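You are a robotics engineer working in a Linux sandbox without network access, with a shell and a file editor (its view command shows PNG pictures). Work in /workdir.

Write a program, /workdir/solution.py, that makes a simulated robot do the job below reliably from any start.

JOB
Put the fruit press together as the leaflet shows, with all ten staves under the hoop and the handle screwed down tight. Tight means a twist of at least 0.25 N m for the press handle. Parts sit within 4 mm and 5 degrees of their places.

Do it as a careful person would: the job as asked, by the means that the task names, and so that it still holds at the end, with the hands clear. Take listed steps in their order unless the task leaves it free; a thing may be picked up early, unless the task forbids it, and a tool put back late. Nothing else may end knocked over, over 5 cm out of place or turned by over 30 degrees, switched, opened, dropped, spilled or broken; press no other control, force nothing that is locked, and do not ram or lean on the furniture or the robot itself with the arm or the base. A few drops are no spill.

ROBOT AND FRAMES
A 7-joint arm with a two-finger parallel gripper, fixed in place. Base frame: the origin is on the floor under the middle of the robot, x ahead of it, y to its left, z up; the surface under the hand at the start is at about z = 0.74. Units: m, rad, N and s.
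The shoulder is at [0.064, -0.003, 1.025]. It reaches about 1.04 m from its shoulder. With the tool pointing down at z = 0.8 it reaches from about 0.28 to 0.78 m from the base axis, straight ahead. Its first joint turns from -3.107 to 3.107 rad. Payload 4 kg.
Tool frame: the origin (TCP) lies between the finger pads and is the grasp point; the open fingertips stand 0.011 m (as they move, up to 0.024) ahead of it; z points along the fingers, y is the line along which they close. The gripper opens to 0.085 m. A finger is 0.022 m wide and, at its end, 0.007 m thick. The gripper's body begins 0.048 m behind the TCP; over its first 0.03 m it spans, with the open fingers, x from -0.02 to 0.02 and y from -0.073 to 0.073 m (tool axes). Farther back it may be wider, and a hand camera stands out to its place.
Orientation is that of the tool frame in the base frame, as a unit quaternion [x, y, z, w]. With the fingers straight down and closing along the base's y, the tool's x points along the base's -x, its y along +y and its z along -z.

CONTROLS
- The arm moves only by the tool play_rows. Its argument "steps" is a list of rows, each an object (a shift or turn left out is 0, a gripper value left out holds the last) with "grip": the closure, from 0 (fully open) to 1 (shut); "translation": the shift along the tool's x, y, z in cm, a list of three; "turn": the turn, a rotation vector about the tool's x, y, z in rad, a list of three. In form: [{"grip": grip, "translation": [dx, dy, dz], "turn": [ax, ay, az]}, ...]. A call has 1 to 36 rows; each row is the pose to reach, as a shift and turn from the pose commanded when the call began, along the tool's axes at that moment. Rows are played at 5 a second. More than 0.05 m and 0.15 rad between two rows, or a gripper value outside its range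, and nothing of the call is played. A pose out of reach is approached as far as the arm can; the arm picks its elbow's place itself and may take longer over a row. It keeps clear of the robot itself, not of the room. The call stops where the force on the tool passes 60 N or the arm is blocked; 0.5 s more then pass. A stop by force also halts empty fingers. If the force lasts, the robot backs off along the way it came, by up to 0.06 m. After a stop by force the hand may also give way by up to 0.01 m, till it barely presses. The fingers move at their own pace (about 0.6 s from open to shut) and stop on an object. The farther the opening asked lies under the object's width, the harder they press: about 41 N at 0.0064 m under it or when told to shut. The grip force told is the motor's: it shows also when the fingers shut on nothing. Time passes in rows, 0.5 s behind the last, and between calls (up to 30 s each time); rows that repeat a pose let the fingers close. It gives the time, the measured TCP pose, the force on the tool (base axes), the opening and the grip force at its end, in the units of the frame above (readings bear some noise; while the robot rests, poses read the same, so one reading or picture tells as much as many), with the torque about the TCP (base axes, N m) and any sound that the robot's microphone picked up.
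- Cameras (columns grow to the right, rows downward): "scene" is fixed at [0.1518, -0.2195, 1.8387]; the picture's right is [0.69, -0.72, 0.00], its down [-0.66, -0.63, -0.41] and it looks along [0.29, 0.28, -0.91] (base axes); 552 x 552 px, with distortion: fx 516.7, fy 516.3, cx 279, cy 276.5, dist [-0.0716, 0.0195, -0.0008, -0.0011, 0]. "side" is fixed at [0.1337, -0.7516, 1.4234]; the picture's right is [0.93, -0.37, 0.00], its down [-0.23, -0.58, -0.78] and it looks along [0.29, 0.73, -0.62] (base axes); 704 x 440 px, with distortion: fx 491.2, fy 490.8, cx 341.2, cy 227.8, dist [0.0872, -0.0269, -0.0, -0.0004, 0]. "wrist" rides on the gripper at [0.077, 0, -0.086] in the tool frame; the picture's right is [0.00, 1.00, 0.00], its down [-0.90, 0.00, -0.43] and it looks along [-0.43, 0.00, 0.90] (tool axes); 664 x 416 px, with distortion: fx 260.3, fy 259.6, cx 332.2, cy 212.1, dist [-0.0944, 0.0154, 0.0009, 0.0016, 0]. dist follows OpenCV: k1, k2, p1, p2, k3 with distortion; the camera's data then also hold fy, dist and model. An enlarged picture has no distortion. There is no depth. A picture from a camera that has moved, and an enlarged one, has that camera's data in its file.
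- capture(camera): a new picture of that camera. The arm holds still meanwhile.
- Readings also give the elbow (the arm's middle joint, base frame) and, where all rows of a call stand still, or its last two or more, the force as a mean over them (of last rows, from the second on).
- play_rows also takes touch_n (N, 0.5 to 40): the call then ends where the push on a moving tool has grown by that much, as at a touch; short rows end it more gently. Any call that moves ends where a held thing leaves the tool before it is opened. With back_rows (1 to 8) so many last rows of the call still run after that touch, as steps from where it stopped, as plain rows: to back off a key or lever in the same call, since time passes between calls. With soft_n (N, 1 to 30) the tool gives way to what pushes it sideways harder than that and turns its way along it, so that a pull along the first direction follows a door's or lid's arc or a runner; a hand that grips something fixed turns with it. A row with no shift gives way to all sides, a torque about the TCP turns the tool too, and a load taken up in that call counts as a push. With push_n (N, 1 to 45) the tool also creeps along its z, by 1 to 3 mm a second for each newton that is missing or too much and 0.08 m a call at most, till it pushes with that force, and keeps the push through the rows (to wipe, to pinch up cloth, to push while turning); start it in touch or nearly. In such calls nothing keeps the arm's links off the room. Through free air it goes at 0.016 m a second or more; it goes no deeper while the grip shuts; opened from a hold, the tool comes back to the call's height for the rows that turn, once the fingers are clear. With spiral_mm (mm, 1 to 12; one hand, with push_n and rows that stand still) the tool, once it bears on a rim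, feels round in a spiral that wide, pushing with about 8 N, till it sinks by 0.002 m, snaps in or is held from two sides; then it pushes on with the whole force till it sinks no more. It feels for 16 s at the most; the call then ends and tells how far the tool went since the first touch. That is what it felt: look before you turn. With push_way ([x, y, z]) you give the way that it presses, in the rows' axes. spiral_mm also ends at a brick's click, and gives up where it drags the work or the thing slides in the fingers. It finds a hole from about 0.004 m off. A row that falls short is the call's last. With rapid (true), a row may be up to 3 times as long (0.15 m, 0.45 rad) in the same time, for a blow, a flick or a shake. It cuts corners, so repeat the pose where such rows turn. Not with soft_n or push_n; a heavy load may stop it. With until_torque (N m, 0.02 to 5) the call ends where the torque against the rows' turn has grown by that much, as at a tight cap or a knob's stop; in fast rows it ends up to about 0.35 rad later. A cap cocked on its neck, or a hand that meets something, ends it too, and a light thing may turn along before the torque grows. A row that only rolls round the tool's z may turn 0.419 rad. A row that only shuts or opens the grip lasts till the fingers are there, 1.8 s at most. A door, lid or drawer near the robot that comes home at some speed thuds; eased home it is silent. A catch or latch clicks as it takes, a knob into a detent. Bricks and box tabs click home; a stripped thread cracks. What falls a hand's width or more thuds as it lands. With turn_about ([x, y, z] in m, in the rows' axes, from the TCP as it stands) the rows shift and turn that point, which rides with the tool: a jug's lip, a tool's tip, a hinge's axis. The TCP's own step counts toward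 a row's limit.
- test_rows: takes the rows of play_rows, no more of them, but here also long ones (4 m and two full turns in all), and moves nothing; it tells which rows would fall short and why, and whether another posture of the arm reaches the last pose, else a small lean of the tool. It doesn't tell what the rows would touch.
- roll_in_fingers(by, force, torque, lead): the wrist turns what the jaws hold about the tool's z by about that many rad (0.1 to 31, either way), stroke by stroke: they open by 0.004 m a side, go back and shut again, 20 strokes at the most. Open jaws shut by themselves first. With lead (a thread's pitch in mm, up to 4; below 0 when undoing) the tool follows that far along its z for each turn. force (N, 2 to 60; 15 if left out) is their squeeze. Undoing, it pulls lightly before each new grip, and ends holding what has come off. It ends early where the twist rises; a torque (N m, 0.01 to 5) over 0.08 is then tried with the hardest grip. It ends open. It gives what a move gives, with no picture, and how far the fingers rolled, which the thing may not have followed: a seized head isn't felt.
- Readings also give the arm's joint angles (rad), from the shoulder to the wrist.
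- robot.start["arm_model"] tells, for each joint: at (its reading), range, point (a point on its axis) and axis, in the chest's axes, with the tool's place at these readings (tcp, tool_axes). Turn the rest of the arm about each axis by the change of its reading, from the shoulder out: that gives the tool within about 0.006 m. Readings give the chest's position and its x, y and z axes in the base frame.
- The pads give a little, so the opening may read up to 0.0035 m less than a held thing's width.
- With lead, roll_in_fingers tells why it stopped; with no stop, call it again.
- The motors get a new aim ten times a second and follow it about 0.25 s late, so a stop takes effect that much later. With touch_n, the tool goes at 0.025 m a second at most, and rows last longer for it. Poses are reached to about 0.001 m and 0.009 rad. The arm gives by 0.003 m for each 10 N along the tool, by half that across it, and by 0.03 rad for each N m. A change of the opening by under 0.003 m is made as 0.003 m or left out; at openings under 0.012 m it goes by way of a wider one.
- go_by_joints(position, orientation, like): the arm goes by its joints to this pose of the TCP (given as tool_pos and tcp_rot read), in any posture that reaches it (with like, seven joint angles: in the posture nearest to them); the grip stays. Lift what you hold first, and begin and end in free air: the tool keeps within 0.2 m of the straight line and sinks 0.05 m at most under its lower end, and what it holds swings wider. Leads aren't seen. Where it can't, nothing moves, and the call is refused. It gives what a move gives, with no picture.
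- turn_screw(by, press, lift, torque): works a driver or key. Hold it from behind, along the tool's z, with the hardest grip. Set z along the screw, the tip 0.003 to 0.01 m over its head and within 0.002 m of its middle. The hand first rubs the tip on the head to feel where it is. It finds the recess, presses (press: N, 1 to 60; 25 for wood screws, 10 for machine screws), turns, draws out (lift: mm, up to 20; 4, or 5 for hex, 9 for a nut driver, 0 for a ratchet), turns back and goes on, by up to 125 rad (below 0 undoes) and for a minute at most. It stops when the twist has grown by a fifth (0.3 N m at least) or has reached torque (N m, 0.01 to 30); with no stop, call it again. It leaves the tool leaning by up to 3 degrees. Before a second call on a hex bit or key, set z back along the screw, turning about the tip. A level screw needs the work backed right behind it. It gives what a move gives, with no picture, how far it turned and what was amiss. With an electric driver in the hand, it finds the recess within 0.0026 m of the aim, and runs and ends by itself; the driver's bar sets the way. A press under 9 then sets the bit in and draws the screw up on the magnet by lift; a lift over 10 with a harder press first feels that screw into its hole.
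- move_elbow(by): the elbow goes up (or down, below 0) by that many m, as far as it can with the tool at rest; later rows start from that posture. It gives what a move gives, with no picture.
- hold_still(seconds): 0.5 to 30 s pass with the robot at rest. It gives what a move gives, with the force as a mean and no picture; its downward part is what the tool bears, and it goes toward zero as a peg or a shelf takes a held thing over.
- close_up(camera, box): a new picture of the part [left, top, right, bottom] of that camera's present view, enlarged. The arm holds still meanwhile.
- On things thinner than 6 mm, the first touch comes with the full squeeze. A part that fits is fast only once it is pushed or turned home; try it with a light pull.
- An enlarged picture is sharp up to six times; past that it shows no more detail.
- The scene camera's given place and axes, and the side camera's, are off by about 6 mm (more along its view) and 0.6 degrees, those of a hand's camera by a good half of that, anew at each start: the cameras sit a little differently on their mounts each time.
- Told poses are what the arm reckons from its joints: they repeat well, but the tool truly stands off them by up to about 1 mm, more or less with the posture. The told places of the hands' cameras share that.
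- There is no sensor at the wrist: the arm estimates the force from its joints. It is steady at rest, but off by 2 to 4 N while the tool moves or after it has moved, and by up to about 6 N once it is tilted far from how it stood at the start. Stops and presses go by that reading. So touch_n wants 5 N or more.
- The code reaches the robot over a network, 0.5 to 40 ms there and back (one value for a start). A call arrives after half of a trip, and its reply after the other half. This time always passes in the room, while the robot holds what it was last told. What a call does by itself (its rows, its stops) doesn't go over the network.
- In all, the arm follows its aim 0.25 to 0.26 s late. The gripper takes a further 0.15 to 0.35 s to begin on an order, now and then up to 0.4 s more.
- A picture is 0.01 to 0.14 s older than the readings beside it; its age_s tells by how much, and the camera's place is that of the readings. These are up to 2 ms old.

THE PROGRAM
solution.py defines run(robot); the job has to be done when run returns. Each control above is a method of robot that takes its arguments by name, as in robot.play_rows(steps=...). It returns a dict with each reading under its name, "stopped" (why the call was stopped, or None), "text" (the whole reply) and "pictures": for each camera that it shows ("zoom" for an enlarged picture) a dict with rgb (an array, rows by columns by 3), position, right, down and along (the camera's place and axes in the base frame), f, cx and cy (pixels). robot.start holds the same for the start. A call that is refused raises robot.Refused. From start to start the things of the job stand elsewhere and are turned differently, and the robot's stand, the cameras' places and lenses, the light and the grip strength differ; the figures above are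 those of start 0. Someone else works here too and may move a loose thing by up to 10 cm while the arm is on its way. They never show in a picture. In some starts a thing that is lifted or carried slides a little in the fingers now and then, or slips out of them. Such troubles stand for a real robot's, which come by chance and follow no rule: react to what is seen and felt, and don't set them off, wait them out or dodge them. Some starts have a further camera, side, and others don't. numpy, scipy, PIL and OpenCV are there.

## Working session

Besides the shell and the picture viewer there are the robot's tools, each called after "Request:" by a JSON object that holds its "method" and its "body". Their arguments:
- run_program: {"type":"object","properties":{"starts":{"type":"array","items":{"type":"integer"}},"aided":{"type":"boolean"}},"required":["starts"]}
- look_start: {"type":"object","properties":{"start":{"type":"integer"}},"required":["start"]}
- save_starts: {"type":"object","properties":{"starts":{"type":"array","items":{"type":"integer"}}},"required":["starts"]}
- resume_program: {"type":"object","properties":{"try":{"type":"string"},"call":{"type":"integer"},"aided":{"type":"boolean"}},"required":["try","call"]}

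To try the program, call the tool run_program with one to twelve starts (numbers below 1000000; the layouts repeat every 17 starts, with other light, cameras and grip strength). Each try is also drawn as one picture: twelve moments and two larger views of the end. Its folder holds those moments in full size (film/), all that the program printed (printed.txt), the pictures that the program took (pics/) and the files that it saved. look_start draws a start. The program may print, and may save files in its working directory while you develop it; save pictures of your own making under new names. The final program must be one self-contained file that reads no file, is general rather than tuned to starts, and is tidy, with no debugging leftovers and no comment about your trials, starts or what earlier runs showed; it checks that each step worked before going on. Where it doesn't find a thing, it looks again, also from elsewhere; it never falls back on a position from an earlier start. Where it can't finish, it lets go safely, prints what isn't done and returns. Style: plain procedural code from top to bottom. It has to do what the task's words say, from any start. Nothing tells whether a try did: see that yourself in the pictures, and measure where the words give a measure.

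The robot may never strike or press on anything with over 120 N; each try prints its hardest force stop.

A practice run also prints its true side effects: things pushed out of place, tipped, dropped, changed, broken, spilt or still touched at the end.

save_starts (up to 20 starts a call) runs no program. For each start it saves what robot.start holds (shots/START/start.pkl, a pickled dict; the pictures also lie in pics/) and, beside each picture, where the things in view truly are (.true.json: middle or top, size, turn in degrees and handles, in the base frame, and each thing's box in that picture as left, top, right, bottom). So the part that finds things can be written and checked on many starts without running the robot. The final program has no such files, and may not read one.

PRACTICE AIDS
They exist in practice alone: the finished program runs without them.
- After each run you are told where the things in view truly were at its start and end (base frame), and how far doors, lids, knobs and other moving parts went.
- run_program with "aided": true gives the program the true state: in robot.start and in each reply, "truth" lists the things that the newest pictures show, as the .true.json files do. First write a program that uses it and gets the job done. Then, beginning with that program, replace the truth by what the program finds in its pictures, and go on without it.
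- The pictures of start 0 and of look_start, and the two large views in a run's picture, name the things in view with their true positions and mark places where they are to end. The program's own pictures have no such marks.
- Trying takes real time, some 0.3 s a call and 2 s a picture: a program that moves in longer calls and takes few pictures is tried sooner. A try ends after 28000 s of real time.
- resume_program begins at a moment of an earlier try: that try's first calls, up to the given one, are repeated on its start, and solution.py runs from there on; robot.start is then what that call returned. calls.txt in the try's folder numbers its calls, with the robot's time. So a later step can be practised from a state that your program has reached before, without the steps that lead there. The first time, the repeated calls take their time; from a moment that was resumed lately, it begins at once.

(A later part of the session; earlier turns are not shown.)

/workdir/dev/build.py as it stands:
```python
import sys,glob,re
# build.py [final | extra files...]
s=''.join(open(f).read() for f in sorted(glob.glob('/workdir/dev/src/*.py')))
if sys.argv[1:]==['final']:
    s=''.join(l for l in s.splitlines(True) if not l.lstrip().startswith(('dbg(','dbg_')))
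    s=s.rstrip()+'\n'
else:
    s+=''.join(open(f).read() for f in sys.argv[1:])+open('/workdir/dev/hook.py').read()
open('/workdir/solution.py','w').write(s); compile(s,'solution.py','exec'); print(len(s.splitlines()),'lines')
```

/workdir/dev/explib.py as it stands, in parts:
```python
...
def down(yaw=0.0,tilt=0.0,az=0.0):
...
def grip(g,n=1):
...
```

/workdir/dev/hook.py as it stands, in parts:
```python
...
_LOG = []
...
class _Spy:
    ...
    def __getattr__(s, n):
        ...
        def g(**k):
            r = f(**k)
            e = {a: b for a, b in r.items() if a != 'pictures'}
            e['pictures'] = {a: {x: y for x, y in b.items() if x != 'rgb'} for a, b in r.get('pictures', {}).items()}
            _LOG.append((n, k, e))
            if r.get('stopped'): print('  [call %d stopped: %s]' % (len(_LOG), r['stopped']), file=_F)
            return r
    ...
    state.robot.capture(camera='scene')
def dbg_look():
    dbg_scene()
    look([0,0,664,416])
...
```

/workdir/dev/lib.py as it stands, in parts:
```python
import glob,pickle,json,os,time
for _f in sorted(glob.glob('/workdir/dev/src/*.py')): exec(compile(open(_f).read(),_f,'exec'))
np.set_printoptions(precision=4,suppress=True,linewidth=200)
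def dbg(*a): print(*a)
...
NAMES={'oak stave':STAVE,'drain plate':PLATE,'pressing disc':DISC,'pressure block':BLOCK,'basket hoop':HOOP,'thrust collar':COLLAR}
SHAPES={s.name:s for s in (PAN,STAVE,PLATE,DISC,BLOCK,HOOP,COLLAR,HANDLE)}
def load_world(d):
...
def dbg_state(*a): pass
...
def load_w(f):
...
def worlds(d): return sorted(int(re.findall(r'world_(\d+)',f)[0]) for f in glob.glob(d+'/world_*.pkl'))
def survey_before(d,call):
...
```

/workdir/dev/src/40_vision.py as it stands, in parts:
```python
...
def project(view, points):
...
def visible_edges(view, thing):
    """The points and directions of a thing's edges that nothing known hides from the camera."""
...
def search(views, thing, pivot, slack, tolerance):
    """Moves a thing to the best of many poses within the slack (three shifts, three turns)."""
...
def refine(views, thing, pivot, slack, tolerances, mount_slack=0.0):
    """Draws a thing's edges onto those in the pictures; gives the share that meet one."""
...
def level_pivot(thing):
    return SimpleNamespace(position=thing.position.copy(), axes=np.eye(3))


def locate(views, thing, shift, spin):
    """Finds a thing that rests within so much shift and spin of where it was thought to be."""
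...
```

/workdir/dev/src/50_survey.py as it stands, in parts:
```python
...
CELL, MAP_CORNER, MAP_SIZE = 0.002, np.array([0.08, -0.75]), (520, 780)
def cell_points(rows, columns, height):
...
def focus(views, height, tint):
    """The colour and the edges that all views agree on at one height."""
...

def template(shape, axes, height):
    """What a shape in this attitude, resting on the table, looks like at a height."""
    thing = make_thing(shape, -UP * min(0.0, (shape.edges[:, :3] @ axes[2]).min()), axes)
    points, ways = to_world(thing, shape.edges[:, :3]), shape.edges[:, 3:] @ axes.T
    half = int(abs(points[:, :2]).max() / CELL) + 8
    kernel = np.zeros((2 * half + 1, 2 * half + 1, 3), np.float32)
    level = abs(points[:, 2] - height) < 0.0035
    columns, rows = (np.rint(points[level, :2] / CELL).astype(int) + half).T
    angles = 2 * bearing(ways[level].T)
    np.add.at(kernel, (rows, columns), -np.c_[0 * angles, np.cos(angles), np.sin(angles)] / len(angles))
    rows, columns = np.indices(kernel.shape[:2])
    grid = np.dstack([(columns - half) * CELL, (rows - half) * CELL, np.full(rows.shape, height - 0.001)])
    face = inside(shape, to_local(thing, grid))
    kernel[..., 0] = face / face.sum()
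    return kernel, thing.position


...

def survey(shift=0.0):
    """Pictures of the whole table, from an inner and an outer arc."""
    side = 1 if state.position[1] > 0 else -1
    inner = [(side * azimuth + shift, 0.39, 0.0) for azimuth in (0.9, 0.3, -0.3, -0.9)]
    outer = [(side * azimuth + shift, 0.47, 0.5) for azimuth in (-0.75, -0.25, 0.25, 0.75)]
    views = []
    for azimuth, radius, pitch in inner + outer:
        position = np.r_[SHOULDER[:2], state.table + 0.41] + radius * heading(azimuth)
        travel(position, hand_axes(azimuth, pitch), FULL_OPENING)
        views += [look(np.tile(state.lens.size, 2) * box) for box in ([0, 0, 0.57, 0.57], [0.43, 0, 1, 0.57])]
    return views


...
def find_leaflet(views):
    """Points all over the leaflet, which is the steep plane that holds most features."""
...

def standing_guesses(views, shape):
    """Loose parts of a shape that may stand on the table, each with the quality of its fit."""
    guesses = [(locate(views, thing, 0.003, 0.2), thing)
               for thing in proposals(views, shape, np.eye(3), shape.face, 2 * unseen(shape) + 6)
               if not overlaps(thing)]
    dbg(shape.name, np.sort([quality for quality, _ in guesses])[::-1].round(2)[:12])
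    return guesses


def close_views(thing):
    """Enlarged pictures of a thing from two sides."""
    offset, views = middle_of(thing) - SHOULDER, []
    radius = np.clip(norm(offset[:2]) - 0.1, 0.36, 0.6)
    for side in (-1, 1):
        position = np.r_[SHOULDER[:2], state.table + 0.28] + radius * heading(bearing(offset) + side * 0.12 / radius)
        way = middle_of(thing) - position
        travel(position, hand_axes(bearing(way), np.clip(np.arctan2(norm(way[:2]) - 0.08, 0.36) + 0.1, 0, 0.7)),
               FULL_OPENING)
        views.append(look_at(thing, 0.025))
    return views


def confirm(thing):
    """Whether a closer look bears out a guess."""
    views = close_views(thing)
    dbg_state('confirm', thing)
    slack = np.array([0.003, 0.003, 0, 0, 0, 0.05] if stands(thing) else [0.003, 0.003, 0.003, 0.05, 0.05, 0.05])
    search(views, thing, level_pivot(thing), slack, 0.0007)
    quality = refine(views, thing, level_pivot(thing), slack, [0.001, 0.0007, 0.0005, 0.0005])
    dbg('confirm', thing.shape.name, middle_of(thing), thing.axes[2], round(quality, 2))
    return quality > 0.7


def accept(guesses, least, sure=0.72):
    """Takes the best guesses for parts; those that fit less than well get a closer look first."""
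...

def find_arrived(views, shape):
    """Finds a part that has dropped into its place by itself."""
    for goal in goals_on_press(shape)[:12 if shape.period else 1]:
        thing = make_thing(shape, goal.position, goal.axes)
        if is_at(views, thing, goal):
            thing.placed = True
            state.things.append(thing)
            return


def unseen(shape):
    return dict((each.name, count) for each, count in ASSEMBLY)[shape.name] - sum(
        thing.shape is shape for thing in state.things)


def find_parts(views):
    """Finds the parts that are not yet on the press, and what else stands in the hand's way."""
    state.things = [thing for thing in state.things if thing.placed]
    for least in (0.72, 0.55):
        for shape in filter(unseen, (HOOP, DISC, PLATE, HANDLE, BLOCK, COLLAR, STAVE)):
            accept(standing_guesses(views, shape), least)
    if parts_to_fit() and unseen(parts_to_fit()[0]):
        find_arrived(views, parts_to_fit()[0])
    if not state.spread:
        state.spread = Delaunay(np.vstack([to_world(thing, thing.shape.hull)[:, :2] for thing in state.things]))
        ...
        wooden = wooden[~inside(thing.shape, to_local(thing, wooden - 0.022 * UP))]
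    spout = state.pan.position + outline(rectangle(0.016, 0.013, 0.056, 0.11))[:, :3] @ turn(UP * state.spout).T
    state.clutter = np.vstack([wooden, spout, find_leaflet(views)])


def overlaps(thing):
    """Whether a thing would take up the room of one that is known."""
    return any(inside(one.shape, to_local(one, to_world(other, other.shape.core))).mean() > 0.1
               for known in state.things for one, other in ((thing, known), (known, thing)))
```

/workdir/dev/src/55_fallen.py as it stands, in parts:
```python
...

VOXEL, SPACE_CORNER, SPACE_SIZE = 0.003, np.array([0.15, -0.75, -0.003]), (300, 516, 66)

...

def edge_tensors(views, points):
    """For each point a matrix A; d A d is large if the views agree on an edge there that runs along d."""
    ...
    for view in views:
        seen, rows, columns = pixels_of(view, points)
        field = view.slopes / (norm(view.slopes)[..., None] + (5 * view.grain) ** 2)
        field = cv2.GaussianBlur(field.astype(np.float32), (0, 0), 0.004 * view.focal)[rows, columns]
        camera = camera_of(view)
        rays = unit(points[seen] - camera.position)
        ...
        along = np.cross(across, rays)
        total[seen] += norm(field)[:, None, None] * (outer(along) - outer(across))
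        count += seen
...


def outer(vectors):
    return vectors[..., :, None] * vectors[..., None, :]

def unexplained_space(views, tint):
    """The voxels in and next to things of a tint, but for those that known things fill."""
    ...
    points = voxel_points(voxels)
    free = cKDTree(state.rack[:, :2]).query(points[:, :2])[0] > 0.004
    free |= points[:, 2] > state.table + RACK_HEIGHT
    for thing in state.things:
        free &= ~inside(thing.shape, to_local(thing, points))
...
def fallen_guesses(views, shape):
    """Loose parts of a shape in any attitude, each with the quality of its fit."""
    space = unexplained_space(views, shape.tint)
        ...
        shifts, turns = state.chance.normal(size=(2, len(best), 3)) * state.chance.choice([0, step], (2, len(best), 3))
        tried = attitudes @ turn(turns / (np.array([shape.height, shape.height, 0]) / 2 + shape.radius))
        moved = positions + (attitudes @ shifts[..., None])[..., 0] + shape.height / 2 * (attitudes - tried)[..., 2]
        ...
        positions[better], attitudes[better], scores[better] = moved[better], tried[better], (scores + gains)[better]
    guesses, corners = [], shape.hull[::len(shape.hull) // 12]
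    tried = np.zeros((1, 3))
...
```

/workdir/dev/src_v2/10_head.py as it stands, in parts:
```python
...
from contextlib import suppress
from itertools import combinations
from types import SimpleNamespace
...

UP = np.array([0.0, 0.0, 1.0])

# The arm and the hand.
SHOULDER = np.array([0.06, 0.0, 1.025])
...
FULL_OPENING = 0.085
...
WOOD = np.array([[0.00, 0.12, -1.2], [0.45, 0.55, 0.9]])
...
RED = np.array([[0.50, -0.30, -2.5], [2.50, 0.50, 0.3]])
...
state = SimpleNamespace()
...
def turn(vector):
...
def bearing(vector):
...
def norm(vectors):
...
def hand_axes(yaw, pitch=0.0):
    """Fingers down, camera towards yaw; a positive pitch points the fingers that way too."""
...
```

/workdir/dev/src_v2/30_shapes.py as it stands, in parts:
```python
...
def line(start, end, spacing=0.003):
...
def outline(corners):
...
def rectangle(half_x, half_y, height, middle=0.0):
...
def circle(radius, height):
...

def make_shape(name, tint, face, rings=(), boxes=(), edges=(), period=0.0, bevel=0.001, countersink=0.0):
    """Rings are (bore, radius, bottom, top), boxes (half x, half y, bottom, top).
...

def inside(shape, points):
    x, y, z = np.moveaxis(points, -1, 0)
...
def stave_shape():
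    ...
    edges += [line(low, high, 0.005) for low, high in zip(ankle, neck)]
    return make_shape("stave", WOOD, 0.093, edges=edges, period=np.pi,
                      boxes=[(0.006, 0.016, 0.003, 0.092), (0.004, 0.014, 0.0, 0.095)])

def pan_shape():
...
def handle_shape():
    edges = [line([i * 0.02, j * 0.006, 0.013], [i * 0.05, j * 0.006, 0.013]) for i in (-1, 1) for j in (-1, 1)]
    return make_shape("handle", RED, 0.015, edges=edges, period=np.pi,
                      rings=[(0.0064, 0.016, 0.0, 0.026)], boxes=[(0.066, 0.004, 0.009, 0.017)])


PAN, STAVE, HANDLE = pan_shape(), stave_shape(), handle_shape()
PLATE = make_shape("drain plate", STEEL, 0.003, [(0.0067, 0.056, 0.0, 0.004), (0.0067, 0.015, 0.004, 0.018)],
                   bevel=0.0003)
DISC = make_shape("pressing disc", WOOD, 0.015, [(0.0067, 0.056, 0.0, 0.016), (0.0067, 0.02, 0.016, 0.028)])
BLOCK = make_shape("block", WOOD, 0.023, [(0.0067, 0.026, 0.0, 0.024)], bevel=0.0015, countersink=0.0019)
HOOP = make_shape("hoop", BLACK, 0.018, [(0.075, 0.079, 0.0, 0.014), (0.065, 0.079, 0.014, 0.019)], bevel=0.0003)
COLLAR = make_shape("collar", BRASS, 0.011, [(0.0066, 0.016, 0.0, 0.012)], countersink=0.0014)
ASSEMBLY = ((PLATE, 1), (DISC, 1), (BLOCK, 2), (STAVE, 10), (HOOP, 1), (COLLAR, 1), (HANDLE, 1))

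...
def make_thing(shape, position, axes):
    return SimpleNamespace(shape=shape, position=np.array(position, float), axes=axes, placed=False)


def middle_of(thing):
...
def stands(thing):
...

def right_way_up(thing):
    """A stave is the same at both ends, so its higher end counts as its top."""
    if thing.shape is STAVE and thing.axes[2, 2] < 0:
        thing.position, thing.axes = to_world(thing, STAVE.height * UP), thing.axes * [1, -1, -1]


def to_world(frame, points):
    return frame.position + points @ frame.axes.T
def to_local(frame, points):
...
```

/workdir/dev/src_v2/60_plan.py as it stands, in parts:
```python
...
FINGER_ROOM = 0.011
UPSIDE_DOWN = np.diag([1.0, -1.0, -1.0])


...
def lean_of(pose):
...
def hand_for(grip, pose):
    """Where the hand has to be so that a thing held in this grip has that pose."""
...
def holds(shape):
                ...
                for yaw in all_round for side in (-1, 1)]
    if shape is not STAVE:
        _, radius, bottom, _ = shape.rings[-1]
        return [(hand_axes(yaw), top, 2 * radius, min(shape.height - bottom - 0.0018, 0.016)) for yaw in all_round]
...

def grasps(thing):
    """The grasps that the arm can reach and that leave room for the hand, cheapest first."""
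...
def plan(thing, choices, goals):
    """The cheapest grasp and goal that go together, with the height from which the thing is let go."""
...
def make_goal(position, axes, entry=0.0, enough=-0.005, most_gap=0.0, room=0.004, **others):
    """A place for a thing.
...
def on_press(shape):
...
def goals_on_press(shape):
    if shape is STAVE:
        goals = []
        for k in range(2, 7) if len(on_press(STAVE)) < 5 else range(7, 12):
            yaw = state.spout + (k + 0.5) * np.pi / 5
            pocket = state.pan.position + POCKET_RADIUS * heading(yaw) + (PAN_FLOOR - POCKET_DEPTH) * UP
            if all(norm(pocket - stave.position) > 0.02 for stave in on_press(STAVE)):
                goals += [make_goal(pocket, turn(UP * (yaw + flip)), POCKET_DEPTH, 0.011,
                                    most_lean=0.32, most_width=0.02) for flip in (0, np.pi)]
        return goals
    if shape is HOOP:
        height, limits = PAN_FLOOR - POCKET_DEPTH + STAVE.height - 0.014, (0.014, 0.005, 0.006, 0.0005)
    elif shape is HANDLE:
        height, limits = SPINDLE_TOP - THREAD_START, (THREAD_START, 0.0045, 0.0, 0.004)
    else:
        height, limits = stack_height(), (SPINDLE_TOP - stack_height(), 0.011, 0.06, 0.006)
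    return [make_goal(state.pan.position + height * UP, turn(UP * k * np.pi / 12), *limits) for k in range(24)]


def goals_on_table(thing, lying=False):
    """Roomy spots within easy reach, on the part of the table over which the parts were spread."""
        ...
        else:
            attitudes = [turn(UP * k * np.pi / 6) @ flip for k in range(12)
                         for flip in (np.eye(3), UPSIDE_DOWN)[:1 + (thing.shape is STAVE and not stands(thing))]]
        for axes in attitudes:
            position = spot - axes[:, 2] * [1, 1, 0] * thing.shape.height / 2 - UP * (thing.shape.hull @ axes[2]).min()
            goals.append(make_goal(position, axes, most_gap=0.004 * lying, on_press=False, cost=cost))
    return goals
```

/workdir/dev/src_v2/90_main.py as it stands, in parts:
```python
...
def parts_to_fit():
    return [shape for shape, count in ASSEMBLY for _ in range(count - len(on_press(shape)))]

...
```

View /tmp/a.png

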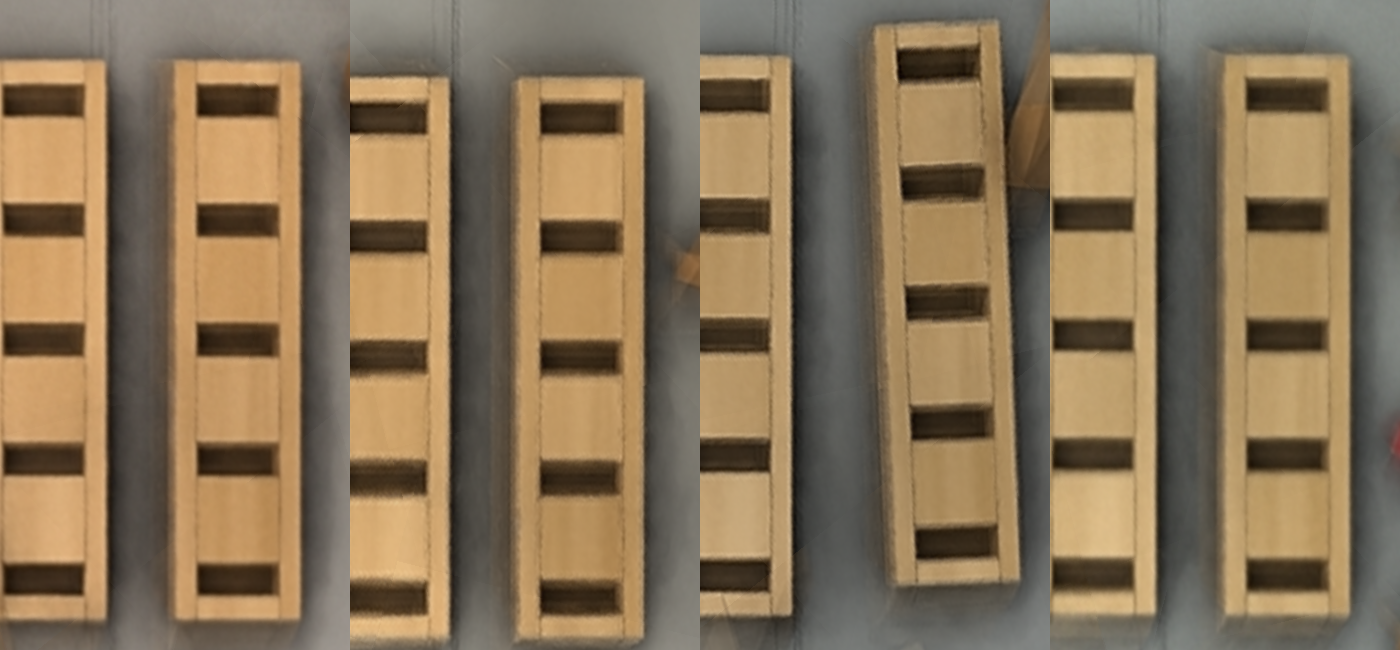

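```bash
cd /workdir/dev && cat > ed.py <<'EOF'
def sub(f,a,b):
    f='/workdir/dev/src/'+f if '/' not in f else f
    s=open(f).read(); assert s.count(a)==1,(f,a,s.count(a)); open(f,'w').write(s.replace(a,b))
def between(f,a,b,new):
    f='/workdir/dev/src/'+f
    s=open(f).read(); assert s.count(a)==1,(f,a,s.count(a)); i=s.index(a); j=s.index(b,i) if b else len(s); open(f,'w').write(s[:i]+new+s[j:])
EOF
python3 - <<'EOF'
from ed import *
sub('10_head.py','RACK_HEIGHT = 0.024\n','')
between('30_shapes.py','def make_shape(','def inside(','''def make_shape(name, tint, face, rings=(), boxes=(), edges=(), period=0.0, count=1, reversible=False,
               bevel=0.001, countersink=0.0):
    """Rings are (bore, radius, bottom, top), boxes (half x, half y, bottom, top).

    The face is the height at which the shape shows best from above, and the
    period is the turn after which it looks the same again (0 if it is round).
    A reversible shape is the same upside down.
    """
    edges, hull = list(edges), []
    for k, (_, radius, bottom, top) in enumerate(rings):
        edges += [circle(radius, bottom if k else bevel), circle(radius, top - bevel)]
        hull += [circle(radius, height) for height in np.arange(top, bottom, -0.008)]
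    height = max(solid[3] for solid in (*rings, *boxes))
    if rings and rings[-1][0]:
        edges += [circle(rings[-1][0] + countersink, height), circle(rings[0][0], countersink)]
    hull = np.vstack(edges + hull)[:, :3]
    shape = SimpleNamespace(name=name, tint=tint, face=face, rings=rings, boxes=boxes, edges=np.vstack(edges),
                            period=period, count=count, reversible=reversible, bevel=bevel, height=height,
                            radius=norm(hull[:, :2]).max())
    points = np.random.default_rng(0).uniform(hull.min(0), hull.max(0), (4000, 3))
    shape.core = points[inside(shape, points)][:200]
    shape.hull = np.vstack([hull, shape.core])
    return shape


''')
sub('30_shapes.py','''    return make_shape("stave", WOOD, 0.093, edges=edges, period=np.pi,
''','''    return make_shape("stave", WOOD, 0.093, edges=edges, period=np.pi, count=10, reversible=True,
''')
sub('30_shapes.py','''    return make_shape("handle", RED, 0.015, edges=edges, period=np.pi,
''','''    return make_shape("handle", RED, 0.015, edges=edges, period=np.pi, reversible=True,
''')
sub('30_shapes.py','''PAN, STAVE, HANDLE = pan_shape(), stave_shape(), handle_shape()
''','''def rack_shape():
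    edges = [outline(rectangle(0.025, 0.112, height)) for height in (0.0, 0.024)]
    edges += [line([x, -0.112, 0.024], [x, 0.112, 0.024]) for x in (-0.0165, 0.0165)]
    edges += [line([-0.0165, y + side, 0.024], [0.0165, y + side, 0.024])
              for y in 0.048 * np.arange(-2, 3) for side in (-0.0065, 0.0065)]
    return make_shape("rack", WOOD, 0.0235, edges=edges, period=np.pi, count=2, boxes=[(0.025, 0.112, 0.0, 0.0235)])


PAN, STAVE, HANDLE, RACK = pan_shape(), stave_shape(), handle_shape(), rack_shape()
''')
sub('30_shapes.py','''[(0.0067, 0.026, 0.0, 0.024)], bevel=0.0015, countersink=0.0019)''','''[(0.0067, 0.026, 0.0, 0.024)], count=2, reversible=True,
                   bevel=0.0015, countersink=0.0019)''')
sub('30_shapes.py','''0.012)], countersink=0.0014)''','''0.012)], reversible=True, countersink=0.0014)''')
sub('30_shapes.py','ASSEMBLY = ((PLATE, 1), (DISC, 1), (BLOCK, 2), (STAVE, 10), (HOOP, 1), (COLLAR, 1), (HANDLE, 1))','ASSEMBLY = (PLATE, DISC, BLOCK, STAVE, HOOP, COLLAR, HANDLE)')
between('30_shapes.py','def right_way_up(','def to_world','''def right_way_up(thing):
    """The higher end of a reversible thing counts as its top."""
    if thing.shape.reversible and thing.axes[2, 2] < 0:
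        thing.position, thing.axes = to_world(thing, thing.shape.height * UP), thing.axes @ UPSIDE_DOWN


''')
sub('60_plan.py','UPSIDE_DOWN = np.diag([1.0, -1.0, -1.0])\n','')
sub('10_head.py','UP = np.array([0.0, 0.0, 1.0])\n','UP = np.array([0.0, 0.0, 1.0])\nUPSIDE_DOWN = np.diag([1.0, -1.0, -1.0])\n')
between('50_survey.py','def unseen(','def find_parts','''def unseen(shape):
    return shape.count - sum(thing.shape is shape for thing in state.things)


''')
sub('90_main.py','for shape, count in ASSEMBLY for _ in range(count - len(on_press(shape)))','for shape in ASSEMBLY for _ in range(shape.count - len(on_press(shape)))')
sub('55_fallen.py','''    free = cKDTree(state.rack[:, :2]).query(points[:, :2])[0] > 0.004
    free |= points[:, 2] > state.table + RACK_HEIGHT
''','''    free = np.ones(len(points), bool)
''')
sub('55_fallen.py','''        field = view.slopes / (norm(view.slopes)[..., None] + (5 * view.grain) ** 2)
        field = cv2.GaussianBlur(field.astype(np.float32), (0, 0), 0.004 * view.focal)[rows, columns]
''','''        field = unexplained_edges(view)[rows, columns]
''')
sub('55_fallen.py','''def edge_tensors(''','''def unexplained_edges(view):
    """A picture's edges, weak and strong alike, but for those of known things; blurred a little."""
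    field = (view.slopes / (norm(view.slopes)[..., None] + (GR * view.grain) ** 2)).astype(np.float32)
    for thing in state.things:
        for column, row in project(view, visible_edges(view, thing)[0]):
            cv2.circle(field, (round(column), round(row)), round(ER * view.focal), 0, -1)
    return cv2.GaussianBlur(field, (0, 0), BL * view.focal)


GR, ER, BL = 5, 0.007, 0.003


def edge_tensors(''')
sub('lib.py'.join(['/workdir/dev/','']),"(PAN,STAVE,PLATE,DISC,BLOCK,HOOP,COLLAR,HANDLE)","(PAN,STAVE,PLATE,DISC,BLOCK,HOOP,COLLAR,HANDLE,RACK)")
EOF
cat > /tmp/f1.py <<'EOF'
exec(open('/workdir/dev/lib.py').read())
T={29:[0.706,0.183,0.756],30:[0.707,0.03,0.746],38:[0.354,0.449,0.746]}
ims=[]
for s in (29,30,38):
    d=f'/workdir/runs/015_start{s}'
    for w in worlds(d)[1:2]:
        load_w(d+f'/world_{w}.pkl'); V=survey_before(d,w)
        t=time.time(); accept(standing_guesses(V,RACK),0.72); print(time.time()-t,[(x.position,bearing(x.axes[:,0])) for x in state.things if x.shape is RACK])
        t=time.time(); sp=unexplained_space(V,WOOD); t1=time.time()-t
        t=time.time(); G=fallen_guesses(V,STAVE)
        print(s,w,len(V),len(sp.points),round(t1,1),round(time.time()-t,1),len(G))
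        for k,(q,th) in enumerate(G): 
            if k<4 or q>0.6 and norm(middle_of(th)-T[s])>0.02: print('  ',k,round(q,2),round(th.score,3),middle_of(th),th.axes[2],round(norm(middle_of(th)-T[s])*1000,1))
EOF
python3 /tmp/f1.py
```

```text
rack [0.95 0.93 0.7  0.69 0.53 0.45 0.44 0.39 0.35 0.26]
14.067178010940552 [(array([0.5355, 0.2603, 0.7403]), np.float64(-2.6407701970642936e-05)), (array([0.6133, 0.2603, 0.7403]), np.float64(-0.00014198424940494367))]
29 277 16 489881 6.6 22.2 30
   0 0.72 0.161 [0.5696 0.7517 0.7503] [ 0.7112 -0.7028  0.0133] 584.9
   1 0.6 0.159 [0.5694 0.7557 0.7449] [ 0.8023 -0.5914 -0.0806] 588.9
   2 0.61 0.158 [0.5704 0.7554 0.7451] [-0.801   0.5952  0.0637] 588.3
   3 0.44 0.154 [0.5523 0.787  0.8037] [0.6213 0.0312 0.7829] 625.1
   4 0.69 0.153 [0.5676 0.7426 0.761 ] [ 0.2374 -0.9705  0.0425] 576.5
   5 0.74 0.153 [0.5689 0.7462 0.7577] [ 0.8008 -0.596   0.0594] 579.7
   8 0.7 0.149 [0.568  0.7457 0.7605] [-0.5669 -0.8226 -0.0442] 579.4
   10 0.63 0.147 [0.5689 0.7428 0.7561] [-0.5124  0.8427  0.1652] 576.4
   13 0.62 0.144 [0.5388 0.7645 0.82  ] [-0.7204 -0.0429  0.6922] 608.4
   17 0.65 0.141 [0.5686 0.7428 0.7608] [-0.7492  0.6404  0.1691] 576.4
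   20 0.64 0.14 [0.5705 0.7568 0.7436] [ 0.804  -0.5926  0.0491] 589.7
   24 0.63 0.139 [0.5706 0.7569 0.7434] [ 0.8075  0.5887 -0.0376] 589.8
rack [0.95 0.91 0.59 0.53 0.49 0.49 0.49 0.47 0.43 0.4 ]
13.696644306182861 [(array([0.5366, 0.0611, 0.7396]), np.float64(-0.0017225752939790699)), (array([0.6145, 0.0611, 0.7396]), np.float64(-0.001039235032677154))]
30 253 16 720248 7.0 23.0 30
   0 0.84 0.314 [0.7096 0.0315 0.7454] [-0.9992  0.039   0.0064] 3.1
   1 0.83 0.307 [0.7099 0.0317 0.7461] [-0.9947 -0.1018 -0.0101] 3.4
   2 0.73 0.294 [0.7089 0.034  0.7471] [ 0.9821 -0.1689  0.0829] 4.5
   3 0.73 0.285 [0.7104 0.033  0.7429] [-0.9816 -0.1513 -0.1168] 5.5
rack [0.88 0.88 0.5  0.34]
6.943590402603149 [(array([0.6124, 0.3093, 0.7395]), np.float64(-0.000941396825807756)), (array([0.5345, 0.3094, 0.7395]), np.float64(5.220809892723314e-05))]
38 308 16 435380 5.1 17.8 30
   0 0.79 0.368 [0.3536 0.4502 0.7467] [0.9773 0.1429 0.1566] 1.5
   1 0.74 0.358 [0.3537 0.4497 0.75  ] [-0.9849 -0.1568  0.0732] 4.1
   2 0.75 0.355 [0.3554 0.4476 0.75  ] [0.9751 0.137  0.1742] 4.5
   3 0.66 0.353 [0.3535 0.4489 0.7552] [0.9844 0.155  0.0831] 9.2
```

```bash
cd /workdir/dev && python3 - <<'EOF'
from ed import *
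sub('55_fallen.py','np.array([0.15, -0.75, -0.003]), (300, 516, 66)','np.array([0.15, -0.68, -0.003]), (300, 454, 66)')
# resting guesses in any attitude
between('50_survey.py','def template(','def survey(','''def rest_on_table(shape, spot, axes):
    """A thing in this attitude with its middle over a spot of the table."""
    below_middle = spot - axes[:, 2] * [1, 1, 0] * shape.height / 2
    return make_thing(shape, below_middle - UP * min(0.0, (shape.hull @ axes[2]).min()), axes)


def template(shape, axes, height):
    """What a shape in this attitude, resting on the table, looks like at a height."""
    thing = rest_on_table(shape, np.zeros(3), axes)
    points, ways = to_world(thing, shape.edges[:, :3]), shape.edges[:, 3:] @ axes.T
    half = int(abs(points[:, :2]).max() / CELL) + 8
    kernel = np.zeros((2 * half + 1, 2 * half + 1, 3), np.float32)
    level = abs(points[:, 2] - height) < 0.0035
    columns, rows = (np.rint(points[level, :2] / CELL).astype(int) + half).T
    angles = 2 * bearing(ways[level].T)
    np.add.at(kernel, (rows, columns), -np.c_[0 * angles, np.cos(angles), np.sin(angles)] / len(angles))
    rows, columns = np.indices(kernel.shape[:2])
    grid = np.dstack([(columns - half) * CELL, (rows - half) * CELL, np.full(rows.shape, height - 0.001)])
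    face = inside(shape, to_local(thing, grid))
    kernel[..., 0] = face / face.sum()
    return kernel


def proposals(views, shape, attitude, height, count):
    """The likeliest places for a shape that rests on the table in an attitude, best first."""
    plane = focus(views, height, shape.tint)
    step = np.clip(0.009 / np.ptp(shape.hull @ attitude[:2].T, axis=0).max(), 0.06, 0.2)
    attitudes, scores = [turn(UP * yaw) @ attitude for yaw in np.arange(0, shape.period or step, step)], []
    for axes in attitudes:
        kernel = template(shape, axes, height)
        colour, *edges = (cv2.filter2D(plane[..., k], -1, kernel[..., k]) for k in range(3))
        scores.append(colour ** 2 * np.maximum(edges[0] + edges[1], 0))
    best = np.max(scores, 0)
    rows, columns = np.nonzero((best == cv2.dilate(best, np.ones((13, 13)))) & (best > 0.01))
    spots = cell_points(rows, columns, 0.0)
    things = (rest_on_table(shape, spots[k], attitudes[np.argmax([score[rows[k], columns[k]] for score in scores])])
              for k in np.argsort(-best[rows, columns]))
    return list(islice(filterfalse(overlaps, things), count))


''')
sub('10_head.py','from itertools import combinations','from itertools import combinations, filterfalse, islice')
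between('50_survey.py','def standing_guesses(','def close_views(','''def resting_guesses(views, shape, attitude, height):
    """Loose things of a shape that may rest on the table in an attitude."""
    guesses = proposals(views, shape, attitude, height, 2 * unseen(shape) + 3)
    for thing in guesses:
        thing.quality, thing.resting = locate(views, thing, 0.003, 0.12), True
    dbg(shape.name, height, np.sort([thing.quality for thing in guesses])[::-1].round(2)[:12])
    return guesses


''')
between('50_survey.py','def confirm(','def find_arrived(','''def accept(guesses, least):
    """Takes the best guesses for things; one that has fallen or fits less than well gets a closer look first."""
    checked = []
    while guesses := [thing for thing in guesses
                      if thing.quality > least and unseen(thing.shape) and not overlaps(thing)]:
        best = max(guesses, key=lambda thing: thing.quality + 0.04 * thing.resting)
        if id(best) in checked or stands(best) and best.quality > 0.72 + state.doubt:
            state.things.append(best)
            continue
        views, place = close_views(best), middle_of(best)
        dbg_state('confirm', best)
        for thing in guesses:
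            if norm(middle_of(thing) - place) < 0.025:
                quality = locate(views, thing, 0.003, 0.05) if thing.resting else settle(views, thing)
                dbg('confirm', thing.shape.name, middle_of(thing), thing.axes[2], thing.resting, round(thing.quality, 2), round(quality, 2))
                thing.quality = quality if quality > 0.68 else 0.0
                checked.append(id(thing))


''')
between('50_survey.py','''    for least in (0.72, 0.55):''','''    if not state.spread:''','''    for shape in filter(unseen, (RACK, HOOP, DISC, PLATE, HANDLE, BLOCK, COLLAR, STAVE)):
        accept(resting_guesses(views, shape, np.eye(3), shape.face), 0.72)
    if parts_to_fit() and unseen(parts_to_fit()[0]):
        find_arrived(views, parts_to_fit()[0])
    for shape in filter(unseen, ASSEMBLY):
        accept(resting_guesses(views, shape, np.eye(3), shape.face), 0.55)
    for shape in filter(unseen, ASSEMBLY):
        accept(fallen_guesses(views, shape), 0.55)
''')
sub('50_survey.py','''    spout = state.pan.position + outline(rectangle(0.016, 0.013, 0.056, 0.11))[:, :3] @ turn(UP * state.spout).T
    state.clutter = np.vstack([wooden, spout, find_leaflet(views)])
''','''    rim = np.vstack([outline(rectangle(0.016, 0.013, 0.056, 0.11)), circle(0.096, 0.056)])[:, :3]
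    skirt = [state.pan.position + rim @ turn(UP * state.spout).T - drop * UP for drop in np.arange(0, 0.05, 0.012)]
    state.clutter = np.vstack([wooden, *skirt, find_leaflet(views)])
''')
sub('50_survey.py','''for known in state.things for one, other in ((thing, known), (known, thing)))''','''for known in state.things if norm(known.position - thing.position) < 0.25
               for one, other in ((thing, known), (known, thing)))''')
sub('40_vision.py','position=thing.position.copy(), axes=np.eye(3))','position=middle_of(thing), axes=np.eye(3))')
sub('30_shapes.py','''    return SimpleNamespace(shape=shape, position=np.array(position, float), axes=axes, placed=False)''','''    return SimpleNamespace(shape=shape, position=np.array(position, float), axes=axes,
                           placed=False, resting=False, quality=0.0)''')
between('55_fallen.py','''    guesses, corners = [], shape.hull''',None,'''    guesses, corners, hulls = [], shape.hull[::len(shape.hull) // 12], []
    for k in np.argsort(-scores):
        thing = make_thing(shape, positions[k], attitudes[k])
        if len(hulls) < 30 and all(hull.query(to_world(thing, corners))[0].max() > 0.006 for hull in hulls):
            hulls.append(cKDTree(to_world(thing, shape.hull)))
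            if not overlaps(thing):
                right_way_up(thing)
                thing.quality, thing.score = settle(views, thing), scores[k]
                guesses.append(thing)
    dbg('fallen', shape.name, np.round([thing.quality for thing in guesses], 2)[:14])
    for attitude, height in LYING if shape is STAVE else ():
        guesses += resting_guesses(views, shape, attitude, height)
    return guesses


def settle(views, thing):
    """Fits a thing that may lie in any attitude to the pictures; gives the quality of the fit."""
    slack = 0.002 * np.r_[1, 1, 1, 1 / lever_arms(thing.shape)]
    for _ in range(2):
        pivot = SimpleNamespace(position=middle_of(thing), axes=thing.axes)
        search(views, thing, pivot, slack, 0.0007)
        quality = refine(views, thing, pivot, slack, [0.001, 0.0007, 0.0005])
    return quality


def lever_arms(shape):
    """How far a shape reaches out from each of its axes through its middle."""
    return np.hypot(shape.radius, np.array([1, 1, 0]) * shape.height / 2)


''')
sub('55_fallen.py','turns / (np.array([shape.height, shape.height, 0]) / 2 + shape.radius)','turns / lever_arms(shape)')
sub('55_fallen.py','"""Loose parts of a shape in any attitude, each with the quality of its fit."""','"""Loose parts of a shape in any attitude."""')
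sub('55_fallen.py','''(300, 454, 66)
''','''(300, 454, 66)
# A stave that lies flat and one that lies on its edge: the attitude, and the height of the upper face.
LYING = [(turn([0.0, np.pi / 2, 0.0]) @ turn(UP * roll), height) for roll, height in ((0, 0.012), (np.pi / 2, 0.032))]
''')
# holds
between('60_plan.py','''    if shape is not STAVE:
        _, radius''','def grasps(','''    if shape is STAVE:
        sides = [(0.0, 0.032, 0.012), (np.pi / 2, 0.012, 0.032), (np.pi, 0.032, 0.012), (-np.pi / 2, 0.012, 0.032)]
        ways = [(hand_axes(yaw), top, width, 0.016) for yaw, width, _ in sides]
    else:
        _, radius, bottom, _ = shape.rings[-1]
        sides = [(yaw, 2 * radius, 0.0) for yaw in all_round if shape.reversible]
        ways = [(hand_axes(yaw), top, 2 * radius, min(shape.height - bottom - 0.0018, 0.016)) for yaw in all_round]
    for yaw, width, thickness in sides:
        for side in (-1, 1):
            sideways = hand_axes(yaw) @ turn([0.0, side * np.pi / 2, 0.0])
            ways += [(sideways, share * top - thickness / 2 * sideways[:, 2], width, depth)
                     for share in (0.16, 0.5, 0.84)
                     for depth in ((min(thickness - 0.0013, 0.018), 0.008) if thickness else (0.012,))]
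    return ways


''')
between('60_plan.py','''            attitudes = [turn(UP * k * np.pi / 6) @ flip''','''    return goals


#''' if False else None,'''            attitudes = [turn(UP * k * np.pi / 6) @ flip for k in range(12)
                         for flip in (np.eye(3), UPSIDE_DOWN)[:1 + (thing.shape.reversible and not stands(thing))]]
        goals += [make_goal(rest_on_table(thing.shape, spot, axes).position, axes, on_press=False, cost=cost,
                            most_gap=0.004 * (lying or thing.shape is not STAVE)) for axes in attitudes]
    return goals


''')
EOF
tail -30 src/60_plan.py; cat > /tmp/f1.py <<'EOF'
exec(open('/workdir/dev/lib.py').read())
T={29:[0.706,0.183,0.756],30:[0.707,0.03,0.746],38:[0.354,0.449,0.746]}
for s in (29,30,38):
    d=f'/workdir/runs/015_start{s}'
    for w in worlds(d)[1:2]:
        load_w(d+f'/world_{w}.pkl'); V=survey_before(d,w)
        t=time.time(); accept(resting_guesses(V,RACK,np.eye(3),RACK.face),0.72); print(time.time()-t)
        t=time.time(); G=fallen_guesses(V,STAVE); print(s,w,round(time.time()-t,1),len(G))
        for th in sorted(G,key=lambda g:-g.quality)[:5]: print('  ',round(th.quality,2),th.resting,round(getattr(th,'score',0),3),middle_of(th),th.axes[2],round(norm(middle_of(th)-T[s])*1000,1))
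        th=max(G,key=lambda g:g.quality+0.04*g.resting); state.things.append(th)
        state.clutter=state.clutter[state.clutter[:,2]>state.table+0.03]
        t=time.time(); gr=grasps(th); p=plan(th,gr,goals_on_table(th)); print('grasps',len(gr),time.time()-t)
        if p: print('plan',p.cost,p.goal.position,lean_of(p.grasp),lean_of(hand_for(p.grasp.grip,p.goal)),p.grasp.width,p.grasp.grip.position)
EOF
python3 /tmp/f1.py
```

```text
        height, limits = PAN_FLOOR - POCKET_DEPTH + STAVE.height - 0.014, (0.014, 0.005, 0.006, 0.0005)
    elif shape is HANDLE:
        height, limits = SPINDLE_TOP - THREAD_START, (THREAD_START, 0.0045, 0.0, 0.004)
    else:
        height, limits = stack_height(), (SPINDLE_TOP - stack_height(), 0.011, 0.06, 0.006)
    return [make_goal(state.pan.position + height * UP, turn(UP * k * np.pi / 12), *limits) for k in range(24)]


def goals_on_table(thing, lying=False):
    """Roomy spots within easy reach, on the part of the table over which the parts were spread."""
    spots = np.array([[x, y, state.table] for x in np.arange(0.3, 0.72, 0.02) for y in np.arange(-0.5, 0.6, 0.02)])
    spots = spots[state.spread.find_simplex(spots[:, :2]) >= 0]
    points = np.vstack([state.clutter] + [to_world(other, other.shape.hull) for other in state.things])
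    rooms = cKDTree(points[:, :2]).query(spots[:, :2])[0] - (0.05 if lying else thing.shape.radius)
    costs = 10 * np.maximum(0.07 - rooms, 0) + 2 * abs(norm((spots - SHOULDER)[:, :2]) - 0.48) + 9 * (rooms < 0.012)
    goals = []
    while len(goals) < 100 and costs.min() < 9:
        spot, cost = spots[np.argmin(costs)], costs.min()
        costs[norm(spots - spot) < 0.08] = 9
        if lying:
            attitudes = [turn(UP * (bearing(spot - SHOULDER) + side)) @ turn([0.0, np.pi / 2, 0.0]) @ turn(UP * roll)
                         for side in (-np.pi / 2, np.pi / 2) for roll in np.arange(4) * np.pi / 2]
        else:
            attitudes = [turn(UP * k * np.pi / 6) @ flip for k in range(12)
                         for flip in (np.eye(3), UPSIDE_DOWN)[:1 + (thing.shape.reversible and not stands(thing))]]
        goals += [make_goal(rest_on_table(thing.shape, spot, axes).position, axes, on_press=False, cost=cost,
                            most_gap=0.004 * (lying or thing.shape is not STAVE)) for axes in attitudes]
    return goals


rack 0.0235 [0.95 0.93 0.7  0.7  0.67 0.53 0.44]
9.188525438308716
fallen stave [0.79 0.77 0.79 0.78 0.79 0.71 0.61 0.78 0.67 0.79 0.56 0.44 0.68 0.51]
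stave 0.012 [0.54 0.53 0.49 0.48 0.44 0.39 0.33]
stave 0.032 [0.78 0.69 0.57 0.55 0.52 0.44 0.42]
29 277 30.5 44
   0.79 False 0.13 [0.7061 0.1835 0.7572] [-0.0013  1.     -0.004 ] 1.3
   0.79 False 0.147 [0.7061 0.1834 0.7572] [ 0.0008 -1.      0.0048] 1.3
   0.79 False 0.142 [0.706  0.1834 0.7573] [-0.0019 -1.     -0.0041] 1.3
   0.79 False 0.172 [0.706  0.1834 0.7573] [ 0.0023 -1.      0.0041] 1.3
   0.78 False 0.14 [0.7062 0.1834 0.7572] [-0.0009 -1.      0.0075] 1.3
grasps 66 0.5907809734344482
plan 1.0416508518441594 [0.32   0.4    0.7403] 0.6000000000000005 0.9707963267948969 0.012 [ 0.0318 -0.      0.0517]
rack 0.0235 [0.95 0.91 0.53 0.5  0.48 0.48 0.4 ]
8.399394273757935
fallen stave [0.85 0.81 0.84 0.84 0.85 0.82 0.73 0.81 0.75 0.77 0.79 0.72 0.7  0.68]
stave 0.012 [0.82 0.6  0.58 0.49 0.47]
stave 0.032 [0.62 0.58 0.56 0.5  0.47]
30 253 35.6 40
   0.85 False 0.295 [0.7094 0.0316 0.7459] [ 0.999  -0.0451  0.0037] 2.9
   0.85 False 0.306 [0.7095 0.0315 0.7456] [ 0.9994  0.0346 -0.0027] 2.9
   0.84 False 0.299 [0.7095 0.0315 0.7455] [-0.9995 -0.0327 -0.0031] 2.9
   0.84 False 0.296 [0.7098 0.0317 0.7457] [-0.9975  0.0708  0.0026] 3.2
   0.82 True 0 [0.7093 0.0314 0.7456] [-1.  0.  0.] 2.8
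grasps 74 0.843407392501831
plan 1.2349005283430172 [ 0.34   -0.38    0.7396] 0.7999999999999998 0.7707963267948956 0.032 [ 0.0068 -0.      0.0354]
rack 0.0235 [0.88 0.88 0.47 0.34 0.22 0.19 0.18]
9.995706796646118
fallen stave [0.71 0.74 0.73 0.73 0.73 0.74 0.7  0.78 0.75 0.74 0.74 0.69 0.71 0.77]
stave 0.012 [0.77 0.54 0.49 0.45 0.29]
stave 0.032 [0.65 0.54 0.44 0.42 0.35]
38 308 39.0 40
   0.79 False 0.328 [0.3538 0.45   0.7472] [-0.9734 -0.1371  0.1835] 1.6
   0.78 False 0.346 [0.3538 0.4499 0.7471] [-0.975  -0.139   0.1731] 1.4
   0.77 True 0 [0.3539 0.4493 0.7455] [-1.  0.  0.] 0.6
   0.77 False 0.339 [0.3538 0.4503 0.7453] [0.978  0.1377 0.1565] 1.5
   0.76 False 0.329 [0.3541 0.4505 0.7423] [-0.9869 -0.1252  0.102 ] 4.0
grasps 90 0.7747311592102051
plan 1.0684873936519164 [ 0.46   -0.26    0.7395] 0.9000000000000002 0.6707963267948962 0.032 [0.0453 0.     0.0872]
```

```bash
cd /workdir/dev && cat > inject.py <<'EOF'


# ---- development only: lets go of carried parts at random
import random as _rd
_real_play_rows = None
class _Dropper:
    def __init__(s, r):
        s.r = r; s.start = r.start; s.Refused = r.Refused; s.rng = _rd.Random(SEED + float(np.sum(r.start['pictures']['wrist']['rgb']))); s.plan = None; s.was = None; s.n = 0
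    def __getattr__(s, n):
        return getattr(s.r, n)
    def play_rows(s, **k):
        if state.held is None:
            s.was = None
        elif s.was is None:
            s.was = True; s.calls = 0
            p = P_STAVE if state.held.shape is STAVE else P_OTHER
            s.plan = s.rng.choices([0, 1, 2, 3], [0.2, 0.65, 0.1, 0.05])[0] if s.rng.random() < p and s.n < MOST else None
        if state.held is not None:
            s.calls += 1
            if s.plan == s.calls - 1:
                rows = [dict(r) for r in k['steps']]; j = s.rng.randrange(max(len(rows) - 2, 1)); s.n += 1
                rows[j]['grip'] = float(np.clip(1 - (state.width + 0.014) / FULL_OPENING, 0, 1))
                rows = rows[:j + 4]
                r = s.r.play_rows(steps=rows + [rows[-1]] * (j + 4 - len(rows)))
                dbg('INJECT', state.held.shape.name, s.plan, j, len(k['steps']), r['tool_pos'], r.get('heard'))
                return s.r.play_rows(steps=[{'grip': 1.0}])
        return s.r.play_rows(**k)
SEED, P_STAVE, P_OTHER, MOST = 1, 0.33, 0.25, 8
_plain_run = run
def run(robot):
    _plain_run(_Dropper(robot))
def screw_down(handle):
    pass
MOST_SETBACKS = 5
EOF
python3 - <<'EOF'
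s=open('hook.py').read()
s=s.replace("def dbg_look():","def dbg_truth():\n    T=[l[2]['truth'] for l in _LOG if 'truth' in l[2]]\n    return T[-1] if T else None\ndef dbg_look():")
s=s.replace("            _LOG.append((n, k, e))\n","            _LOG.append((n, k, e))\n")
open('hook.py','w').write(s)
EOF
python3 build.py inject.py && python3 lint.py | grep -v "unused local"
```

```text
1482 lines
shadows height in rise
shadows height in rectangle
shadows height in circle
shadows height in make_shape
shadows height in rack_shape
shadows height in cell_points
shadows height in flatten
shadows height in focus
shadows height in template
shadows height in proposals
shadows outer in survey
shadows height in resting_guesses
shadows height in fallen_guesses
shadows height in raised
shadows height in goals_on_press
shadows roll in goals_on_table
shadows height in lower
shadows height in sight_handle
unused globals {'dbg_truth', '_real_play_rows'}
state never set set()
long lines [1410, 1419]
```

```bash
cd /workdir/dev && sed -i 's/def outer(vectors)/def dyad(vectors)/; s/outer(along) - outer(across)/dyad(along) - dyad(across)/' src/55_fallen.py && python3 build.py inject.py
```

```text
1482 lines
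```

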